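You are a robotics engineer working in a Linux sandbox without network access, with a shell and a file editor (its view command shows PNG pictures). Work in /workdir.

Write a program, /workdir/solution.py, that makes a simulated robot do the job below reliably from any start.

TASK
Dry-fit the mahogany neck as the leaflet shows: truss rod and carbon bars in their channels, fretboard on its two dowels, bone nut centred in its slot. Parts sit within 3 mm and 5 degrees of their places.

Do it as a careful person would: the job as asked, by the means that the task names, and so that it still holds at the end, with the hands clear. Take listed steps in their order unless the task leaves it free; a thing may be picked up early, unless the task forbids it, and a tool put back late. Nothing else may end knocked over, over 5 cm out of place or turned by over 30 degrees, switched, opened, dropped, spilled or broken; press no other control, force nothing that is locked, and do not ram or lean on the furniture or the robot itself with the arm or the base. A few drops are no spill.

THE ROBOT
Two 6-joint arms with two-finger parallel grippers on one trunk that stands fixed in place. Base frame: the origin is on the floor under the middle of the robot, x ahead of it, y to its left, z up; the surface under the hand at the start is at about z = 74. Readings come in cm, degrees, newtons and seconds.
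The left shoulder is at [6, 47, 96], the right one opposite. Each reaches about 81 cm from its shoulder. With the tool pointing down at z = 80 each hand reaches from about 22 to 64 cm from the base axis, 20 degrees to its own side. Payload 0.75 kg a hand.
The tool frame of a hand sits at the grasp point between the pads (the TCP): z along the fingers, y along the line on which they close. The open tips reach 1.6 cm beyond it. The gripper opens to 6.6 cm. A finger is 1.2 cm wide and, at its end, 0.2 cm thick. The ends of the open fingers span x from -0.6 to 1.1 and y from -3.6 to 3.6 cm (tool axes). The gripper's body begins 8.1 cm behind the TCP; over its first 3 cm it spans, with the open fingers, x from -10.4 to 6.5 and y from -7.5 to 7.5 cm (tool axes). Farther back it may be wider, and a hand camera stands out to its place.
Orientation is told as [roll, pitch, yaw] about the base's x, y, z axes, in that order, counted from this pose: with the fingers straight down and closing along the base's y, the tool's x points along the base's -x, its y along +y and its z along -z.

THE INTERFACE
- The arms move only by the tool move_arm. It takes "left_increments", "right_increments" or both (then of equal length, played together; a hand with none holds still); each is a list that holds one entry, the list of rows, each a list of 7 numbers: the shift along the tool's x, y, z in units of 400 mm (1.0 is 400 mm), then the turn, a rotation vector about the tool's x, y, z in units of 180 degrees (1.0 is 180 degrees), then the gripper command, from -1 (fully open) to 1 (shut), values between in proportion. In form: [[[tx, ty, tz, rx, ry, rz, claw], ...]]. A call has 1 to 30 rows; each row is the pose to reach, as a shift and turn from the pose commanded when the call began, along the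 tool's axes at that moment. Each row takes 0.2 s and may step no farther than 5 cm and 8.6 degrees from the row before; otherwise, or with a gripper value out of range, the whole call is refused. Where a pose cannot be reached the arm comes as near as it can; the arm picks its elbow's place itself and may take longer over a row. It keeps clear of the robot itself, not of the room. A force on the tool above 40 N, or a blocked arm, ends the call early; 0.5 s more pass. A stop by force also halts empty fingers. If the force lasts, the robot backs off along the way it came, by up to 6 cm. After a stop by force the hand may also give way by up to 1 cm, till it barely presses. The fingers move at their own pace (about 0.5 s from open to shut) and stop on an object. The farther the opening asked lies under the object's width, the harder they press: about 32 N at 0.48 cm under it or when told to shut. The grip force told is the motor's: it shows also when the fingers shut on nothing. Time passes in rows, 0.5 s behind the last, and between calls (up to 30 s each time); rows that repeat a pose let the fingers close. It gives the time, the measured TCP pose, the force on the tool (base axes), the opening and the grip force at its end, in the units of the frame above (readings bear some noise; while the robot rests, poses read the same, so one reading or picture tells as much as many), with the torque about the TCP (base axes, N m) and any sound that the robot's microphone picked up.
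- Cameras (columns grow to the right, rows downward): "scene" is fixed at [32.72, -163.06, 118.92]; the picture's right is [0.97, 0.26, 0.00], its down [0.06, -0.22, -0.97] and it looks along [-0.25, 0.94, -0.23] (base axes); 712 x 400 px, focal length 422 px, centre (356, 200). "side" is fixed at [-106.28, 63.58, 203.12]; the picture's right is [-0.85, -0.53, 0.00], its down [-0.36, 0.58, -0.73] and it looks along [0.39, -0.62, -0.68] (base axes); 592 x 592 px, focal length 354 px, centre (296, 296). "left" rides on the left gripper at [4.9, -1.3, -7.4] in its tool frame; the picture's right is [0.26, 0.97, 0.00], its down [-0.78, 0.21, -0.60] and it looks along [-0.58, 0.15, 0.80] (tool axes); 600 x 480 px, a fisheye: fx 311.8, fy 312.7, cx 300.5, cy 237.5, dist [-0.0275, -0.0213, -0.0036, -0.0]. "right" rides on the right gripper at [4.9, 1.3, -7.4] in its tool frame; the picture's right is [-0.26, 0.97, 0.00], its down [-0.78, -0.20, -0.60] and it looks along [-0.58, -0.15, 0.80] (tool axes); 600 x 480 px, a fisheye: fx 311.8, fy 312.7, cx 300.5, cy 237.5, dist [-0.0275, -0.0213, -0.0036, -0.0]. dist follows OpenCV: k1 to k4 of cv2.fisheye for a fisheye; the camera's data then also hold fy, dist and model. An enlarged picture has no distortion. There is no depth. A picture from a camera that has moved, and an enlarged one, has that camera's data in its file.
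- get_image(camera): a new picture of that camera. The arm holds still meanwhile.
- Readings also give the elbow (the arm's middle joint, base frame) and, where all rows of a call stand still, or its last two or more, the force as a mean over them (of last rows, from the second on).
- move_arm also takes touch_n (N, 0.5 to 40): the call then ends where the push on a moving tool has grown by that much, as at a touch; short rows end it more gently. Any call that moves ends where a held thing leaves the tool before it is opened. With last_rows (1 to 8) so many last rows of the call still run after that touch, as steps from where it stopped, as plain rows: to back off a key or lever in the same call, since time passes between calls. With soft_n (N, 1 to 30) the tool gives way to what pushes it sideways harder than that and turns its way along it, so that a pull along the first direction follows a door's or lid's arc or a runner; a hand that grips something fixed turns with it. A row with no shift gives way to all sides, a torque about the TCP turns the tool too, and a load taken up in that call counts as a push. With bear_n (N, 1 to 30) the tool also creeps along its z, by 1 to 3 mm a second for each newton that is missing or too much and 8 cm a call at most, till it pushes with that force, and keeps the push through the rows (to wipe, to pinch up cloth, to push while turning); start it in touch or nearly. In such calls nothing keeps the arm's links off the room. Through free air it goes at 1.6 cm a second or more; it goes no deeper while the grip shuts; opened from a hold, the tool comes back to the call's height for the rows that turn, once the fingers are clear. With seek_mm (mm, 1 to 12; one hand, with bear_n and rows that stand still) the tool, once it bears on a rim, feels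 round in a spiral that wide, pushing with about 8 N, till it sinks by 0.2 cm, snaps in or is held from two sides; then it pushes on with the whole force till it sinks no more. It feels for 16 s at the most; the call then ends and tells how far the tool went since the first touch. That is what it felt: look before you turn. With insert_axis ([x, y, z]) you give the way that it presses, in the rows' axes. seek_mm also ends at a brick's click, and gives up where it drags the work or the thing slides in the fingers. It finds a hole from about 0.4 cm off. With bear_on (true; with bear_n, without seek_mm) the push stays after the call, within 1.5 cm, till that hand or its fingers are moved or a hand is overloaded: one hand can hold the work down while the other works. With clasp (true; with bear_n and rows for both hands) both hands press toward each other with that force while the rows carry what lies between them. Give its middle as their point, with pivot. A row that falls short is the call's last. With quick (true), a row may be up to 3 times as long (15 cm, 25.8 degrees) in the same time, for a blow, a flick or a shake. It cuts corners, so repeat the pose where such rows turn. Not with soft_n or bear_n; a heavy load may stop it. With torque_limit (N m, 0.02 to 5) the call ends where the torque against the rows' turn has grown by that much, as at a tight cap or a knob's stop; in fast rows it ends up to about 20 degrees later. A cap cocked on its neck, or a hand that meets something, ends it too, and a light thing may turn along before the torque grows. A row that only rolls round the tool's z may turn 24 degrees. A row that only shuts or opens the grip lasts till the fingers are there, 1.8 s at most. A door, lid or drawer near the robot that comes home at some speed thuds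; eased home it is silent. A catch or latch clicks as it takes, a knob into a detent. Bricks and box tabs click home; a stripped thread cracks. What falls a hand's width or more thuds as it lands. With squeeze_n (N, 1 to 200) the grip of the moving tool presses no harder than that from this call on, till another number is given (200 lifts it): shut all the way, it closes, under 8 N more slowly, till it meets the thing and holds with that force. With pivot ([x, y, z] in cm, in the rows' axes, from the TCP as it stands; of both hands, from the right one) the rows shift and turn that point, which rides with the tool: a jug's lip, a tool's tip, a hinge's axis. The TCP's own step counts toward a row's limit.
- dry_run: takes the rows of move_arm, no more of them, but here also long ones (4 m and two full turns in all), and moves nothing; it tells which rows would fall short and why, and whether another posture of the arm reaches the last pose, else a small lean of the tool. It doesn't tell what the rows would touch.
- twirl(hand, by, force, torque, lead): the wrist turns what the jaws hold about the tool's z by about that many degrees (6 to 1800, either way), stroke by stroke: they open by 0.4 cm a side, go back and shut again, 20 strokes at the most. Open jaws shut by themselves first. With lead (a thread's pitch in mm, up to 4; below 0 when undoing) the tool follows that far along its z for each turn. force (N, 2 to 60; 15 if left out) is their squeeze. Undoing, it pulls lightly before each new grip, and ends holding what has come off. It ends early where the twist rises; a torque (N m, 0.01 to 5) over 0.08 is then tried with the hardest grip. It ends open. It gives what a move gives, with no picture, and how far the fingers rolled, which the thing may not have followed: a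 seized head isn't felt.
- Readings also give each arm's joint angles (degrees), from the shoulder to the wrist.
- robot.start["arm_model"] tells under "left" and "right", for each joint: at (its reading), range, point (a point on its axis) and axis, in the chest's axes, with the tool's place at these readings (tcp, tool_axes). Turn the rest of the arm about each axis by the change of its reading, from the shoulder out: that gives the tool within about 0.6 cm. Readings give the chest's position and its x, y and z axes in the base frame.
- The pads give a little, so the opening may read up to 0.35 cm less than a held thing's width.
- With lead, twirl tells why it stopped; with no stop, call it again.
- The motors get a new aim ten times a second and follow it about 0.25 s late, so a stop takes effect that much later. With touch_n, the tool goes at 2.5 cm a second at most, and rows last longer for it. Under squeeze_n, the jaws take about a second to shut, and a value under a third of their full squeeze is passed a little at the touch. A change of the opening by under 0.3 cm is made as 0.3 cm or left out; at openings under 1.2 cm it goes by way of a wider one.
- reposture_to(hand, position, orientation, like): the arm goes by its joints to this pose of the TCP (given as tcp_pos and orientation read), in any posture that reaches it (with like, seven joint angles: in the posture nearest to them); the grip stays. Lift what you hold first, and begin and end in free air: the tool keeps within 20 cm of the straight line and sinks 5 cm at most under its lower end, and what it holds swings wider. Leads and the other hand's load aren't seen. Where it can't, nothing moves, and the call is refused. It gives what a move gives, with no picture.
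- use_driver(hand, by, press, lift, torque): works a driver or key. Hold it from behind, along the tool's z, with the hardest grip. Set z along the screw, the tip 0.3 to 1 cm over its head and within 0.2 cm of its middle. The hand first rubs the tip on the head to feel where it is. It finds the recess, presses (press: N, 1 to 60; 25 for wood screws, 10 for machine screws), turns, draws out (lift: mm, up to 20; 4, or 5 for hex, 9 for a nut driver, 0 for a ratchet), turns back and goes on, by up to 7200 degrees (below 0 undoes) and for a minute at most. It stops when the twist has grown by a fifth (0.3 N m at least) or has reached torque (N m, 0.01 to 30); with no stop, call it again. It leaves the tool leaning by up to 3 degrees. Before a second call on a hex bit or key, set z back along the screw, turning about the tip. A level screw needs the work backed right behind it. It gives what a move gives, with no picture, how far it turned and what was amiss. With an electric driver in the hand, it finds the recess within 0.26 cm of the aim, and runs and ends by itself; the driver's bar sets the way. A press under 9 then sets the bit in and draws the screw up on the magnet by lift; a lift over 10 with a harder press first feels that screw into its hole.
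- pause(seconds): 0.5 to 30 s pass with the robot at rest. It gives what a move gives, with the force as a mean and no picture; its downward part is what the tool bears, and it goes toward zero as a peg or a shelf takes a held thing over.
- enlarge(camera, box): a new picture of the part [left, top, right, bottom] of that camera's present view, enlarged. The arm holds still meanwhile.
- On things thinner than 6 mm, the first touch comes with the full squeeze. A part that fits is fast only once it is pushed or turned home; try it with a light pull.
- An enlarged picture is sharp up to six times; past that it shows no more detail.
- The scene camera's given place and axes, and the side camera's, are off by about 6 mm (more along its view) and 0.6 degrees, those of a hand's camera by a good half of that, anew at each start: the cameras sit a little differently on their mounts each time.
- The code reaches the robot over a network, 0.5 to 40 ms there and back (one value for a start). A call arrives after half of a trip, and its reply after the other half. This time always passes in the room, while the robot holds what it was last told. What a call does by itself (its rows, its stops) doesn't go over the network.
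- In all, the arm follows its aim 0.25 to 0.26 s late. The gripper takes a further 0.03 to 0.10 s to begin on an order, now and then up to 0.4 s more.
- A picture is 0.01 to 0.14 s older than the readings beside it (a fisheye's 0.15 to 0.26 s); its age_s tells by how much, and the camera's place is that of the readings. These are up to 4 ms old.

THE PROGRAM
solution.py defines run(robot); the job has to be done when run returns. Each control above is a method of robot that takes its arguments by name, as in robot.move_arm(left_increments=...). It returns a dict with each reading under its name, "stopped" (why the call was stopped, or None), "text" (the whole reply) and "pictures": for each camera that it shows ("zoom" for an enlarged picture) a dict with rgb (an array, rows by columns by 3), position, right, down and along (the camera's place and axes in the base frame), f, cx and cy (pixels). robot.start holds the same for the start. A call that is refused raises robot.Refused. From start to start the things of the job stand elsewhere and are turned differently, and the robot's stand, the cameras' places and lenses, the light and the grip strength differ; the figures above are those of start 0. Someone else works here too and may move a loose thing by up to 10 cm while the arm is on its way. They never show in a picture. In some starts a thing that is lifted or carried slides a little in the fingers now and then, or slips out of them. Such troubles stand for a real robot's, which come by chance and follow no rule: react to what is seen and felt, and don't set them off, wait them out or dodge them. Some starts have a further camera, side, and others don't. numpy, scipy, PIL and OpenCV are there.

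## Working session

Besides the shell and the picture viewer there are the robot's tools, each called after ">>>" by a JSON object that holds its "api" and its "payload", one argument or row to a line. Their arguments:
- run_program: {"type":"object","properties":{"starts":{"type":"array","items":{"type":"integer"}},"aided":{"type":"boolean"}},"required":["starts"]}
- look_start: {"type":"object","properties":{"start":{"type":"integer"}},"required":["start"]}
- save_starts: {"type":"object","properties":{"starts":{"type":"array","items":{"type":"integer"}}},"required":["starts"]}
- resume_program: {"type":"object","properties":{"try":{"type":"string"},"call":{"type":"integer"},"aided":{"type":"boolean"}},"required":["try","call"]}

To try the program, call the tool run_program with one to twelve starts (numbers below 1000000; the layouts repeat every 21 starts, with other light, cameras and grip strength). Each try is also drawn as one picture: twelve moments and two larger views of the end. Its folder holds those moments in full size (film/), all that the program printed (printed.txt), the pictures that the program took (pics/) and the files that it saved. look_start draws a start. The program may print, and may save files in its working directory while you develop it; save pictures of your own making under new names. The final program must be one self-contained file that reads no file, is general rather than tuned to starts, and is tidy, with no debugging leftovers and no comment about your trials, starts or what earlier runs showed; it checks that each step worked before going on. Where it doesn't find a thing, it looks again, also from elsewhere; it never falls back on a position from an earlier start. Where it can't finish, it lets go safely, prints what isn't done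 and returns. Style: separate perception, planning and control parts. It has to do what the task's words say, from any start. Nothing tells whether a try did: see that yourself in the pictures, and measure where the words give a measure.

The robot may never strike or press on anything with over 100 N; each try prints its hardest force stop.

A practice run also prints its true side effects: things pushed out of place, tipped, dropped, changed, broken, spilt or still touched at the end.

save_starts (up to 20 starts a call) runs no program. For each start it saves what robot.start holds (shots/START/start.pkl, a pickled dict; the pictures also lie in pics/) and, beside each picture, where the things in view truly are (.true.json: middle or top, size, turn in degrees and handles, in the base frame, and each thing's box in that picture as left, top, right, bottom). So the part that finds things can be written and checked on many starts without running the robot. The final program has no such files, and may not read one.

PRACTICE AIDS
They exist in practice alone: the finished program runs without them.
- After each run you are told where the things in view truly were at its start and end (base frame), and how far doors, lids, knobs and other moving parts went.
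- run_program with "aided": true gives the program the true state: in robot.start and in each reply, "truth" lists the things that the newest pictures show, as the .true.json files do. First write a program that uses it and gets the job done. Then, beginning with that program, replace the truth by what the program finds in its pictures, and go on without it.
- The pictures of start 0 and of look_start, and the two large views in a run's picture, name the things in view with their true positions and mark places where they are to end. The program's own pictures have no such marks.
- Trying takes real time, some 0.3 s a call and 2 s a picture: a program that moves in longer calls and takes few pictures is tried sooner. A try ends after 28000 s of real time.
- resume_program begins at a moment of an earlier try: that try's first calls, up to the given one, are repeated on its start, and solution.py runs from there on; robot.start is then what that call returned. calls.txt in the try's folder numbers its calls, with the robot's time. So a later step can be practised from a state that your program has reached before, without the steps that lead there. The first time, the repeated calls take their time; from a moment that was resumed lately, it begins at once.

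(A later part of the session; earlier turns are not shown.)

```bash
cd /workdir; ls; wc -l src/*; cat src/00_head.py src/10_geometry.py
```

```text
brief.sh
build.py
dev.py
devlib.py
exp
hooks.py
log.sh
mock.py
mont.py
pics
plot.py
refit.py
runs
shots
show.py
solution.py
src
start0
sub.py
v
    22 src/00_head.py
   178 src/10_geometry.py
   252 src/20_models.py
   123 src/25_parts.py
   347 src/30_perception.py
   126 src/40_calibration.py
   254 src/50_planning.py
   139 src/60_control.py
   264 src/70_workshop.py
   271 src/80_job.py
  1976 total
"""Dry-fits a guitar neck: truss rod, two carbon bars, two dowels, fretboard and nut.

The parts of this file, in order: geometry, models, perception, calibration, planning, control, job.
Lengths are in cm and angles in radians. Poses are 4 x 4 matrices. Unless said otherwise they are in
the neck frame: origin on the bench under the middle of the neck, y from heel to head, z up.
"""
import itertools
from contextlib import suppress
from dataclasses import dataclass, field
from functools import cached_property

import cv2
import numpy as np
from scipy.linalg import block_diag
from scipy.ndimage import gaussian_filter1d, map_coordinates, maximum_filter
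from scipy.spatial import ConvexHull
from scipy.spatial.transform import Rotation
from scipy.stats import siegelslopes


class Trouble(Exception):
    """A step that did not work out."""
# ======================================================================================================
# Geometry
# ======================================================================================================
X, Y, Z = np.eye(3)
DEG = np.pi / 180


def norm(vectors):
    return np.linalg.norm(vectors, axis=-1)


def unit(vectors):
    return vectors / np.maximum(norm(vectors), 1e-12)[..., None]


def dot(a, b):
    return np.sum(a * b, axis=-1)


def turn(angle, axis):
    """Rotation matrices for one angle or an array of them."""
    vectors = np.asarray(angle, float)[..., None] * axis
    return Rotation.from_rotvec(vectors.reshape(-1, 3)).as_matrix().reshape(*vectors.shape, 3)


def rotvec(rotations):
    return Rotation.from_matrix(rotations.reshape(-1, 3, 3)).as_rotvec().reshape(rotations.shape[:-1])


def pose(position=(0, 0, 0), rotation=np.eye(3)):
    position = np.asarray(position, float)
    result = np.zeros(np.broadcast_shapes(position.shape[:-1], rotation.shape[:-2]) + (4, 4))
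    result[..., :3, :3], result[..., :3, 3], result[..., 3, 3] = rotation, position, 1
    return result


def frame(position, *axes):
    """A pose from three rounded axes."""
    return pose(position, Rotation.from_matrix(np.transpose(axes)).as_matrix())


def origin(poses):
    return poses[..., :3, 3]


def inverse(poses):
    back = np.swapaxes(poses[..., :3, :3], -1, -2)
    return pose(-dot(back, origin(poses)[..., None, :]), back)


def carry(poses, points):
    """Maps points (n x 3) through one pose or through each of many."""
    return np.asarray(points, float) @ np.swapaxes(poses[..., :3, :3], -1, -2) + origin(poses)[..., None, :]


def point(poses, local):
    return carry(poses, [local])[..., 0, :]


def shifted(poses, shift):
    return pose(shift) @ poses


def twisted(poses, twist, pivot):
    """Shifts by twist[:3] and turns by the rotation vector twist[3:] about the pivot."""
    twist = np.asarray(twist, float)
    rotation = turn(1.0, twist[..., 3:])
    return pose(pivot - dot(rotation, np.asarray(pivot)[..., None, :]) + twist[..., :3], rotation) @ poses


def twist_between(start, end, pivot):
    motion = end @ inverse(start)
    moved = dot(motion[..., :3, :3], np.asarray(pivot)[..., None, :]) + origin(motion)
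    return np.concatenate([moved - pivot, rotvec(motion[..., :3, :3])], axis=-1)


def between(start, end, step, angle, pivot=None):
    """Even steps from one pose (left out) to another, with the pivot on a straight line."""
    pivot = origin(start) if pivot is None else pivot
    twist = twist_between(start, end, pivot)
    way = norm(twist[:3]) + norm(twist[3:]) * norm(origin(start) - pivot)
    count = int(np.ceil(max(way / step, norm(twist[3:]) / angle, 1)))
    return twisted(start, np.outer(np.arange(1, count + 1) / count, twist), pivot)


def levelled(place):
    """The part of a pose's rotation that is about the vertical."""
    return turn(np.arctan2(-place[0, 1], place[1, 1]), Z)


def point_slopes(levers):
    """How points at these levers from the pivot move with a small twist: three rows for each."""
    return np.vstack([np.hstack([np.eye(3), np.cross(lever, np.eye(3))]) for lever in levers])


def repivoted(covariance, shift):
    """The covariance of a twist, when its pivot is shifted."""
    change = np.vstack([point_slopes([shift]), np.eye(6)[3:]])
    return change @ covariance @ change.T


def spread(shift, angle):
    """The six standard deviations of a twist; either half may be one number or three."""
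    return np.concatenate([np.broadcast_to(shift, 3), np.broadcast_to(angle, 3) * DEG])


class Solid:
    """A convex body."""

    def __init__(self, corners):
        self.corners = np.array(corners, float)
        planes = ConvexHull(self.corners).equations
        self.planes = planes[np.unique(planes.round(4) + 0.0, axis=0, return_index=True)[1]]

    def at(self, place):
        moved = object.__new__(Solid)
        moved.corners, moved.planes = carry(place, self.corners), self.planes @ inverse(place)
        return moved

    def grown(self, margin):
        larger = object.__new__(Solid)
        larger.corners, larger.planes = self.corners, self.planes - (0, 0, 0, margin)
        return larger

    def heights(self, points):
        return points @ self.planes[:, :3].T + self.planes[:, 3]

    def distance(self, points):
        """A lower bound of each point's distance; negative inside."""
        return self.heights(points).max(axis=-1)

    def hides(self, eye, points, grow):
        """Tells for each point whether the sight line to it passes through the body."""
        near, far = self.heights(eye) - grow, self.heights(points) - grow
        cut = near / np.where(near == far, 1e-12, near - far)
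        enters = np.where(near > 0, np.where(far < 0, cut, 1), 0).max(axis=-1)
        leaves = np.where((near <= 0) & (far > 0), cut, 1).min(axis=-1)
        return enters < leaves

    def ridges(self):
        """Yields each edge's two ends and the normals of the two faces that meet there."""
        touches = abs(self.heights(self.corners)) < 1e-3
        for faces in itertools.combinations(range(len(self.planes)), 2):
            ends = self.corners[touches[:, faces].all(axis=1)]
            if len(ends) == 2:
                yield ends[0], ends[1], self.planes[faces, :3]

    def wires(self, step):
        """Points along the edges."""
        return np.vstack([np.linspace(a, b, int(norm(b - a) / step) + 2) for a, b, _ in self.ridges()])


def box(xs, ys, zs):
    return Solid(list(itertools.product(xs, ys, zs)))


def stick(width, ys, height, bevel):
    """A bar along y whose long edges are bevelled."""
    return Solid([(sx * (width / 2 - dx), y, sz * (height / 2 - dz)) for sx in (-1, 1) for sz in (-1, 1) for y in ys
                  for dx, dz in ((bevel, 0), (0, bevel))])


def slab(outline, zs):
    """A body that is symmetric in x, from its half widths along y."""
    return Solid([(side * x, y, z) for x, y in outline for side in (-1, 1) for z in zs])


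def cylinder(radius, ends, axis, sides=12):
    rim = turn(np.arange(sides) * 2 * np.pi / sides, axis) @ (X * radius / np.cos(np.pi / sides) ** 0.5)
    return Solid(np.vstack([rim + end * axis for end in ends]))


def clearance(points, solids):
    """The least distance from the points to the solids, as far as it is under 3 cm."""
    points = points.reshape(-1, 3)
    low, high = points.min(axis=0) - 3, points.max(axis=0) + 3
    near = (s for s in solids if np.all(s.corners.max(axis=0) > low) and np.all(s.corners.min(axis=0) < high))
    return min((solid.distance(points).min() for solid in near), default=3.0)
```

```bash
cd /workdir; cat src/20_models.py src/25_parts.py
```

```text
# ======================================================================================================
# Models: the shapes of the neck, the parts and the gripper, and the edges that a camera can see on them
# ======================================================================================================
# A contrast holds weights on log red, green and blue; the weighted sum is higher on an edge's inner side.
LIGHT = np.array([0.55, 0.4, 0.05])
DARK = -LIGHT
SOOT = np.array([-1.0, 0.0, 0.8])
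BLUE = np.array([-0.6, 0.0, 0.6])
PALE = np.array([-1.0, 0.0, 1.1])
ANY = np.zeros(3)
BLACK, AZURE, WHITE, BROWN = range(4)
EDGE = np.dtype([("point", float, 3), ("tangent", float, 3), ("inward", float, 3), ("contrast", float, 3),
                 ("faces", float, (2, 3)), ("spacing", float)])


def edge_samples(points, tangent, inward, contrast, faces, spacing):
    samples = np.zeros(len(points), EDGE)
    for name, value in zip(EDGE.names, (points, tangent, inward, contrast, faces, spacing)):
        samples[name] = value
    return samples


def line(start, end, inward, contrast, faces=(Z, -Z)):
    """Samples of a straight edge, each with the spacing at which it is needed.

    The edge shows where just one of its two faces looks at the camera; by default it always does.
    """
    start, way = np.array(start, float), np.subtract(end, start)
    count = 2 ** int(np.ceil(np.log2(max(norm(way) / 0.2, 4 if norm(way) > 0.3 else 2))))
    index = np.arange(1, count)
    spacing = np.maximum(norm(way), 1.5) * (index & -index) / count
    return edge_samples(start + np.outer(index / count, way), unit(way), inward, contrast, faces, spacing)


def ring(centre, radius, contrast):
    index = np.arange(1, 17)
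    out = turn(index * np.pi / 8, Z) @ X
    return edge_samples(centre + radius * out, np.cross(Z, out), -out, contrast, (Z, -Z), 0.3 * (index & -index))


def rectangle(xs, ys, z, contrast):
    corners = np.array([(xs[i], ys[j], z) for i, j in ((0, 0), (1, 0), (1, 1), (0, 1))])
    return np.concatenate([line(a, b, unit(corners.mean(axis=0) - (a + b) / 2), contrast)
                           for a, b in zip(corners, np.roll(corners, -1, axis=0))])


def silhouette(solid, contrast):
    return np.concatenate([line(a, b, -unit(faces.sum(axis=0)), contrast, faces) for a, b, faces in solid.ridges()])


def creases(solid):
    """The edges between two faces that are both in sight."""
    return np.concatenate([line(a, b, unit(faces[0] - faces[1]), ANY, faces * [[1], [-1]]) for a, b, faces in solid.ridges()])


def mirrored(edges):
    """The edges together with their mirror image in x."""
    twin = edges.copy()
    for name in ("point", "tangent", "inward", "faces"):
        twin[name][..., 0] *= -1
    return np.concatenate([edges, twin])


def probes(colour, weight, xs, ys, zs=(0,)):
    """Points at which a colour speaks for a shape (weight above 0) or against it: x, y, z, colour, weight."""
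    points = np.array(list(itertools.product(xs, ys, zs)), float)
    return np.column_stack([points, np.tile((colour, weight / len(points)), (len(points), 1))])


def streak(colour, start, end, flank):
    """Probes for a coloured line along y with none of that colour beside it or beyond its ends."""
    along, beyond = np.linspace(start + 0.2, end - 0.2, int(np.clip((end - start) * 4, 6, 90))), (0.6, 0.9, 1.2)
    return np.vstack([probes(colour, 1, [0], along), probes(colour, -0.8, (-flank, flank), along),
                      probes(colour, -0.4, [0], [*np.subtract(start, beyond), *np.add(end, beyond)])])


@dataclass(eq=False)
class Shape:
    """A rigid thing. Its outline may look too wide or too narrow by its fuzz, and is sampled a gap of pixels apart."""
    solids: list
    edges: np.ndarray
    probes: np.ndarray = None
    axis: np.ndarray = field(default_factory=lambda: Y)
    fuzz: float = 0.04
    gap: float = 9.0

    @property
    def corners(self):
        return np.vstack([solid.corners for solid in self.solids])

    @property
    def size(self):
        return np.ptp(self.corners, axis=0)

    @cached_property
    def wires(self):
        return np.vstack([solid.wires(min(0.7, self.size.max() / 8)) for solid in self.solids])

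    def solids_at(self, place):
        return [solid.at(place) for solid in self.solids]


NECK_TOP, HEAD_TOP, JIG_TOP, CLAMP_TOP = 3.1, 2.34, 0.89, 2.03
HEEL, NUT_SLOT = -32.05, (14.96, 15.59)
NECK_OUTLINE = ((2.9, HEEL), (2.15, 16.35))
HEAD_OUTLINE = ((2.2, 16.35), (2.34, 17.14), (3.715, 19.88), (3.15, 30.3), (1.5, 32.05))
ROD_CHANNEL_END, POCKET_END = 11.02, -28.76
BAR_CHANNEL_X, BAR_CHANNEL_Y = 1.15, (-26.65, 9.52)
DOWEL_HOLES = ((1.25, -29.21), (1.25, 13.15))
TUNER_HOLES = tuple(itertools.product((-2.01, 2.01), (21.375, 25.2, 29.03)))
CLAMPS = (((2.835, 4.275), (-27.08, -23.06)), ((2.28, 3.735), (7.92, 11.93)), ((-4.275, -2.835), (-27.08, -23.06)),
          ((-3.735, -2.28), (7.92, 11.93)), ((-2.19, 2.19), (-33.41, HEEL)), ((-1.5, 1.5), (32.07, 33.8)))
BENCH_X, BENCH_Y = (-23.5, 40.0), (-39.0, 36.0)


def neck_shape():
    jig = box((-5, 5), (-34.04, 34.04), (0, JIG_TOP))
    solids = [jig, slab(NECK_OUTLINE, (JIG_TOP, NECK_TOP)), slab(HEAD_OUTLINE[1:], (JIG_TOP, HEAD_TOP))]
    solids += [box(xs, ys, (JIG_TOP, CLAMP_TOP)) for xs, ys in CLAMPS]
    rim = NECK_TOP - 0.02
    half = [line((*NECK_OUTLINE[0], rim), (*NECK_OUTLINE[1], rim), -X, LIGHT),
            line((0.525, HEEL, rim), (0.525, POCKET_END, rim), X, LIGHT),
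            line((0.335, POCKET_END, rim), (0.335, ROD_CHANNEL_END, rim), X, LIGHT),
            line((0.525, HEEL, rim), (2.9, HEEL, rim), Y, ANY),
            rectangle((BAR_CHANNEL_X - 0.295, BAR_CHANNEL_X + 0.295), BAR_CHANNEL_Y, rim, DARK)]
    half += [line((*a, HEAD_TOP), (*b, HEAD_TOP), -X, LIGHT) for a, b in zip(HEAD_OUTLINE[1:3], HEAD_OUTLINE[2:4])]
    edges = [mirrored(np.concatenate(half)), silhouette(jig, DARK),
             line((-0.335, ROD_CHANNEL_END, rim), (0.335, ROD_CHANNEL_END, rim), Y, LIGHT)]
    edges += [line((-2, y, rim), (2, y, rim), side * Y, LIGHT) for y, side in zip((*NUT_SLOT, 16.35), (-1, 1, -1))]
    edges += [rectangle(xs, ys, CLAMP_TOP - 0.02, LIGHT) for xs, ys in CLAMPS]
    edges += [ring((*hole, rim), 0.32, DARK) for hole in DOWEL_HOLES]
    edges += [ring((*hole, HEAD_TOP), 0.49, DARK) for hole in TUNER_HOLES]
    return Shape(solids, np.concatenate(edges), fuzz=0.001)


def plain_shape(solid, contrast, marks, axis=Y):
    return Shape([solid], silhouette(solid, contrast), marks, axis, gap=9 if np.ptp(solid.corners) > 5 else 4.5)


def rod_shape():
    """Only the blue sleeve has edges to go by: the metal ends mirror what is around them."""
    sleeve = (-16.75, 20.0)
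    body, brass = stick(0.6, sleeve, 0.9, 0.1), cylinder(0.45, (-21.4, -18.4), Y)
    ends = [stick(0.6, ys, 0.9, 0.1) for ys in ((-18.4, sleeve[0]), (sleeve[1], 21.4))]
    edges = silhouette(body, BLUE)
    edges = [edges[abs(edges["tangent"] @ Y) > 0.9]]
    for y, inward in zip(sleeve, (Y, -Y)):
        edges.append(line((-0.27, y, 0.45), (0.27, y, 0.45), inward, BLUE, (Z, 0 * Z)))
        edges.append(mirrored(line((0.3, y, -0.4), (0.3, y, 0.4), inward, BLUE, (X, 0 * X))))
    marks = np.vstack([streak(AZURE, *sleeve, 0.9), probes(BROWN, 0.2, [0], np.linspace(-21, -18.8, 8))])
    return Shape([body, *ends, brass], np.concatenate(edges), marks)


BOARD_LENGTH, SCALE_LENGTH = 47.0, 63.6
BOARD_Y = NUT_SLOT[0] - BOARD_LENGTH / 2


def board_half_width(y):
    return np.interp(y, (-BOARD_LENGTH / 2, BOARD_LENGTH / 2), (2.9, 2.15))


def board_shape():
    body = slab([(board_half_width(y), y) for y in (-BOARD_LENGTH / 2, BOARD_LENGTH / 2)], (-0.3, 0.3))
    frets = BOARD_LENGTH / 2 - SCALE_LENGTH * (1 - 2 ** (-np.arange(23) / 12))
    fields = (frets[:-1] + frets[1:]) / 2
    dots = fields[[2, 4, 6, 8, 11, 14, 16, 18]]
    edges = [silhouette(body, ANY), ring((0.22, fields[11], 0.3), 0.29, DARK)]
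    edges += [ring((x, y - BOARD_Y, 0.3), 0.35, DARK) for x, y in DOWEL_HOLES]
    edges += [ring((1.22, y, 0.3), 0.29, DARK) for y in dots]
    for y, side in itertools.product(frets[1:], (-1, 1)):
        edges.append(line((-2, y + side * 0.045, 0.3), (2, y + side * 0.045, 0.3), -side * Y, DARK))
    marks = [probes(BLACK, 1.3, [1.22], dots, [0.3]), probes(BLACK, -1.3, [1.22], [*(dots - 1), *(dots + 1)], [0.3])]
    return Shape([body], np.concatenate(edges), np.vstack(marks))


def rest_shape(half_width, spans, top):
    """Two cross bars on a low spine."""
    bars = [box((-half_width, half_width), ys, (0, top)) for ys in (spans, np.negative(spans))]
    across, middle = np.linspace(-half_width + 0.4, half_width - 0.4, 20), np.mean(spans)
    marks = [probes(BROWN, 1.2, across, (-middle, middle), [1.2]),
             probes(BROWN, -1.2, across, np.outer((-1, 1), (middle - 2, middle + 2)).ravel(), [1.2])]
    edges = [silhouette(bar, -BLUE) for bar in bars]
    return Shape([*bars, box((-1.1, 1.1), (-middle, middle), (0, 0.65))], np.concatenate(edges), np.vstack(marks))


def block_shape():
    inner, outer = np.linspace(-4, 4, 9), (-5.3, 5.3)
    marks = [probes(BROWN, 1, inner, inner, [0.6]), probes(BROWN, -0.5, inner, outer, [0.6]),
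             probes(BROWN, -0.5, outer, inner, [0.6])]
    return plain_shape(box((-4.5, 4.5), (-4.5, 4.5), (-1, 1)), -BLUE, np.vstack(marks))


def dowel_shape():
    heights = (-0.6, -0.2, 0.2, 0.6)
    marks = [probes(BLACK, 1, [0], [0], heights), probes(BLACK, -0.6, (-0.8, 0.8), [0], heights),
             probes(BLACK, -0.6, [0], (-0.8, 0.8), heights), probes(BLACK, -0.3, [0], [0], (1.6, 2.0))]
    return plain_shape(cylinder(0.3, (-0.9, 0.9), Z), SOOT, np.vstack(marks), Z)


def nut_shape():
    body = box((-0.25, 0.25), (-2.15, 2.15), (-0.6, 0.6))
    return Shape([body], np.concatenate([silhouette(body, PALE), creases(body)]), streak(WHITE, -2.15, 2.15, 1.2), gap=6)


NECK, ROD, BOARD, DOWEL, BLOCK = neck_shape(), rod_shape(), board_shape(), dowel_shape(), block_shape()
BAR = plain_shape(stick(0.5, (-18, 18), 0.6, 0.04), SOOT, streak(BLACK, -18, 18, 0.8))
NUT = nut_shape()
ROD_REST, BOARD_REST = rest_shape(5.6, (12, 14), 1.6), rest_shape(3.45, (13.2, 14.8), 1.4)

BENCH = box((-100, 100), (-100, 100), (-5, 0))
HARDWARE_TRAY = [box((-20, 16), (-70, BENCH_Y[0]), (0, 2)), box((-20, 16), (-70, -40.5), (0, 4.5))]


def leaflet_solid(ends):
    """The standing leaflet, from the two ends of its foot."""
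    along = unit(ends[1] - ends[0])
    back = np.cross(along, Z)
    return Solid([end + side * 1.5 * along + depth * back + z * Z for end, side in zip(ends, (-1, 1))
                  for depth, z in ((-0.3, 0), (10.5, 27.5), (15, 27.5), (22, 0))])


# The gripper, in its tool frame. The fingers are given shut, the one on the side of +y.
TIP_X, TIP_Z, FULL_OPENING = (-0.16, 0.85), 1.6, 6.6
TIP = np.array([np.mean(TIP_X), 0, TIP_Z])
FINGER = (Solid([(x, y, z) for xs, ys, z in ((TIP_X, (0, 0.16), TIP_Z), ((-1.55, 1.7), (0.33, 2.0), -2.6))
                 for x in xs for y in ys]),
          Solid([(x, y, z) for xs, ys, z in (((-1.55, 1.7), (0.33, 2.0), -2.6), ((-2.3, 2.9), (0.5, 2.7), -4.6),
                                             ((-3.2, 2.6), (0.8, 2.9), -8.1)) for x in xs for y in ys]))
PALM = (box((-3.2, 2.6), (-7.5, 7.5), (-11, -8.1)), box((-3.8, 3.8), (-3.8, 3.8), (-21, -11)),
        box((-10.4, -3), (-2.6, 2.6), (-14.5, -9.5)))
LENS_HOUSING = box((2.6, 6.5), (-2.8, 2.8), (-10.5, -7.0))
OTHER_SIDE = pose(rotation=np.diag([1.0, -1, 1]))


def finger_places(opening):
    return pose((0, opening / 2, 0)), OTHER_SIDE @ pose((0, opening / 2, 0))


def finger_solids(opening):
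    return [solid.at(place) for place in finger_places(opening) for solid in FINGER]


def fingertip_edges(opening):
    """The outline that the hand's own camera sees of both fingertips."""
    edges = []
    for side in (-1, 1):
        back, front = (np.array([x, side * opening / 2, TIP_Z]) for x in TIP_X)
        outer = front + (0, side * 0.162, 0)
        edges += [line(back, front, side * Y, DARK), line(front, outer, -X, DARK),
                  line(outer, outer + (0.22, side * 0.553, -1.2), -side * Y - X, DARK),
                  line(back, back + (-0.495, side * 0.125, -1.5), side * Y, DARK)]
    return np.concatenate(edges)
# ======================================================================================================
# The parts: where each belongs, how it can lie, and how it can be gripped
# ======================================================================================================
UPRIGHT, HALF_TURN, UPSIDE_DOWN = np.eye(3), turn(np.pi, Z), turn(np.pi, Y)
POINTING_DOWN = np.array([[0, 1, 0], [1, 0, 0], [0, 0, -1.0]])
GRASP = np.dtype([("tool", float, (4, 4)), ("width", float), ("cost", float)])


def signed(*values):
    return (0, *values, *np.negative(values))


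def pinches(shape, headings, depth, pitches, offsets=(0,), rolls=(0,), skews=(0,), corner=1.0, cost=0.0, lever=1.0):
    """Grasps from above, in the part's frame.

    The pads close along x turned by the heading. A point of the tips' edge, from their middle (corner 0)
    to their lower corner (1), lies so deep under the part's top and so far along y from its centre.
    """
    table = np.array(list(itertools.product(headings, pitches, rolls, skews, offsets)), float)
    heading, pitch, roll, skew = table[:, :4].T * DEG
    rotation = turn(heading, Z) @ POINTING_DOWN @ turn(roll, X) @ turn(skew, Z) @ turn(pitch, Y)
    centres, solid = table[:, 4:] * Y, shape.solids[0]
    slopes = rotation[..., 1] * (1, 1, 0) @ solid.planes[:, :3].T
    width = 2 * (-solid.heights(centres) / np.maximum(slopes, 1e-6)).min(axis=1)
    edge = TIP - np.outer(np.clip(rotation[:, 2, 0] * 4, -1, 1), X) * corner * np.ptp(TIP_X) / 2
    height = shape.size[2] / 2 - depth - width / 2 * abs(np.sin(roll))
    grasps = np.zeros(len(table), GRASP)
    grasps["tool"] = pose(centres + np.outer(height, Z) - dot(rotation, edge[:, None]), rotation)
    grasps["width"] = width + 1.2 * abs(np.sin(skew))
    grasps["cost"] = cost + pitch ** 2 + (roll / 0.14) ** 2 + (skew / 0.25) ** 2 + (table[:, 4] / lever) ** 2
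    return grasps[grasps["width"] < FULL_OPENING - 0.35]


@dataclass(eq=False)
class Kind:
    """A kind of part.

    It sinks by `seat` into its goal, and gets in if its marks are within their slack. It is offered leaning by
    `lean` degrees and short of its stop by `backoff`, and rubbed to and fro `across` its seat.
    """
    name: str
    shape: Shape
    goals: list
    seat: float
    marks: list
    slack: list
    grasps: np.ndarray
    symmetries: np.ndarray
    attitudes: tuple
    yaws: np.ndarray
    tilts: np.ndarray
    lean: float = 0.0
    backoff: float = 0.0
    across: tuple = (1, 0, 0)

    @property
    def long(self):
        return bool(self.shape.size.max() > 10)

    @property
    def doubt(self):
        """How far off a guess of its pose may be."""
        return spread(0.3, 1.0 if self.long else 5.0)

    @property
    def slips(self):
        """Twists in the tool frame by which it may have slid between the pads, the smallest first."""
        steps = (signed(0.7, 1.4), signed(1.5, 3, 5, 8)) if self.long else (signed(0.5), signed(12, 25, 40))
        twists = [np.array([along, 0, 0, 0, pitch * DEG, 0]) for along, pitch in itertools.product(*steps)]
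        return sorted(twists, key=lambda twist: abs(twist[0]) + abs(twist[4]) * self.shape.size.max() / 2)[1:]


def part_kinds():
    """The parts in the leaflet's order."""
    pitches, alone, slight = signed(10, 20, 30, 38, 45, 50), pose()[None], np.arange(-4, 4.1, 0.5)
    rod = Kind("truss rod", ROD, [pose((0, ROD_CHANNEL_END - 0.12 - 21.4, NECK_TOP - 0.45))], 0.9,
               [(0, -18.4, -0.45), (0, 21.4, -0.45)], [(0.025, 0.08, 0.08), (0.1, 0.1, 0.25)],
               pinches(ROD, (0, 180), 0.48, pitches, signed(1, 2, 3), signed(4, 8), lever=2.5),
               alone, (UPRIGHT,), np.arange(360), slight, lean=2.5, backoff=0.3)
    bar = Kind("carbon bar", BAR, [pose((x, np.mean(BAR_CHANNEL_Y), NECK_TOP - 0.3)) for x in (BAR_CHANNEL_X, -BAR_CHANNEL_X)],
               0.6, [(0, -18, -0.3), (0, 18, -0.3)], [(0.025, 0.08, 0.08), (0.1, 0.1, 0.25)],
               pinches(BAR, (0, 180), 0.34, pitches, signed(2, 4, 6, 8, 10), signed(4, 8), lever=8),
               alone, (UPRIGHT,), np.arange(-90, 90), slight, lean=2.5, backoff=0.3)
    rolled = pose(rotation=np.concatenate([turn(np.arange(0, 360, 10) * DEG, Z) @ end for end in (UPRIGHT, UPSIDE_DOWN)]))
    dowel = Kind("dowel", DOWEL, [pose((*hole, NECK_TOP - 0.3)) for hole in DOWEL_HOLES], 1.2,
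                 [(0, 0, -0.9), (0, 0, 0.9)], [(0.03, 0.03, 0.12), (0.07, 0.07, 0.12)],
                 np.concatenate([pinches(DOWEL, [0], 0.6, signed(10, 20, 30, 38, 45, 50, 55), corner=0.5),
                                 pinches(DOWEL, [0], 0.35, (-50, -45, -40, 40, 45, 50), corner=-0.4, cost=1.5)]),
                 rolled, (UPRIGHT, turn(np.pi / 2, X)), np.arange(0, 180, 20), np.zeros(1))
    board = Kind("fretboard", BOARD, [pose((0, BOARD_Y, NECK_TOP + 0.3))], 0.6,
                 [*((x, y - BOARD_Y, -0.3) for x, y in DOWEL_HOLES), (-2.5, 0, -0.3)],
                 [(0.03, 0.03, 0.08), (0.08, 0.08, 0.25), (0.2, 0.2, 0.15)],
                 pinches(BOARD, (0, 180), 0.5, pitches, signed(1, 2, 3), signed(3, 7, 11, 15), signed(6, 12, 18, 24), lever=2),
                 alone, (UPRIGHT,), np.arange(360), np.zeros(1), lean=1.3)
    turned = pose(rotation=np.array([UPRIGHT, HALF_TURN, UPSIDE_DOWN, HALF_TURN @ UPSIDE_DOWN]))
    nut = Kind("nut", NUT, [pose((0, np.mean(NUT_SLOT), NECK_TOP + 0.3), turn(np.pi / 2, Z))], 0.3,
               [(0, -2.15, -0.6), (0, 2.15, -0.6), (0, 0, 0.6)], [(0.08, 0.035, 0.08)] * 2 + [(0.15, 0.06, 0.1)],
               np.concatenate([pinches(NUT, [0], 0.4, (*pitches, 54, -54), signed(0.8, 1.5), signed(4, 8, 12), lever=2),
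                               pinches(NUT, [90], 0.35, pitches, corner=0.6, cost=1.5),
                               pinches(NUT, [90], 0.5, (-45, 45), corner=-0.4, cost=2.5)]),
               turned, (UPRIGHT, turn(np.pi / 2, Y)), np.arange(0, 180, 5), np.arange(-40, 41, 5), across=(0, -1, 0))
    return rod, bar, dowel, board, nut


KINDS = ROD_KIND, BAR_KIND, DOWEL_KIND, BOARD_KIND, NUT_KIND = part_kinds()


@dataclass(eq=False)
class Part:
    """One part, with its pose as far as known, and its goal once it is seated.

    While it is held: its pose in the tool frame, its width between the pads, and where it was taken from.
    """
    kind: Kind
    place: np.ndarray = None
    goal: np.ndarray = None
    hold: np.ndarray = None
    width: float = None
    home: np.ndarray = None

    @property
    def shape(self):
        return self.kind.shape
```

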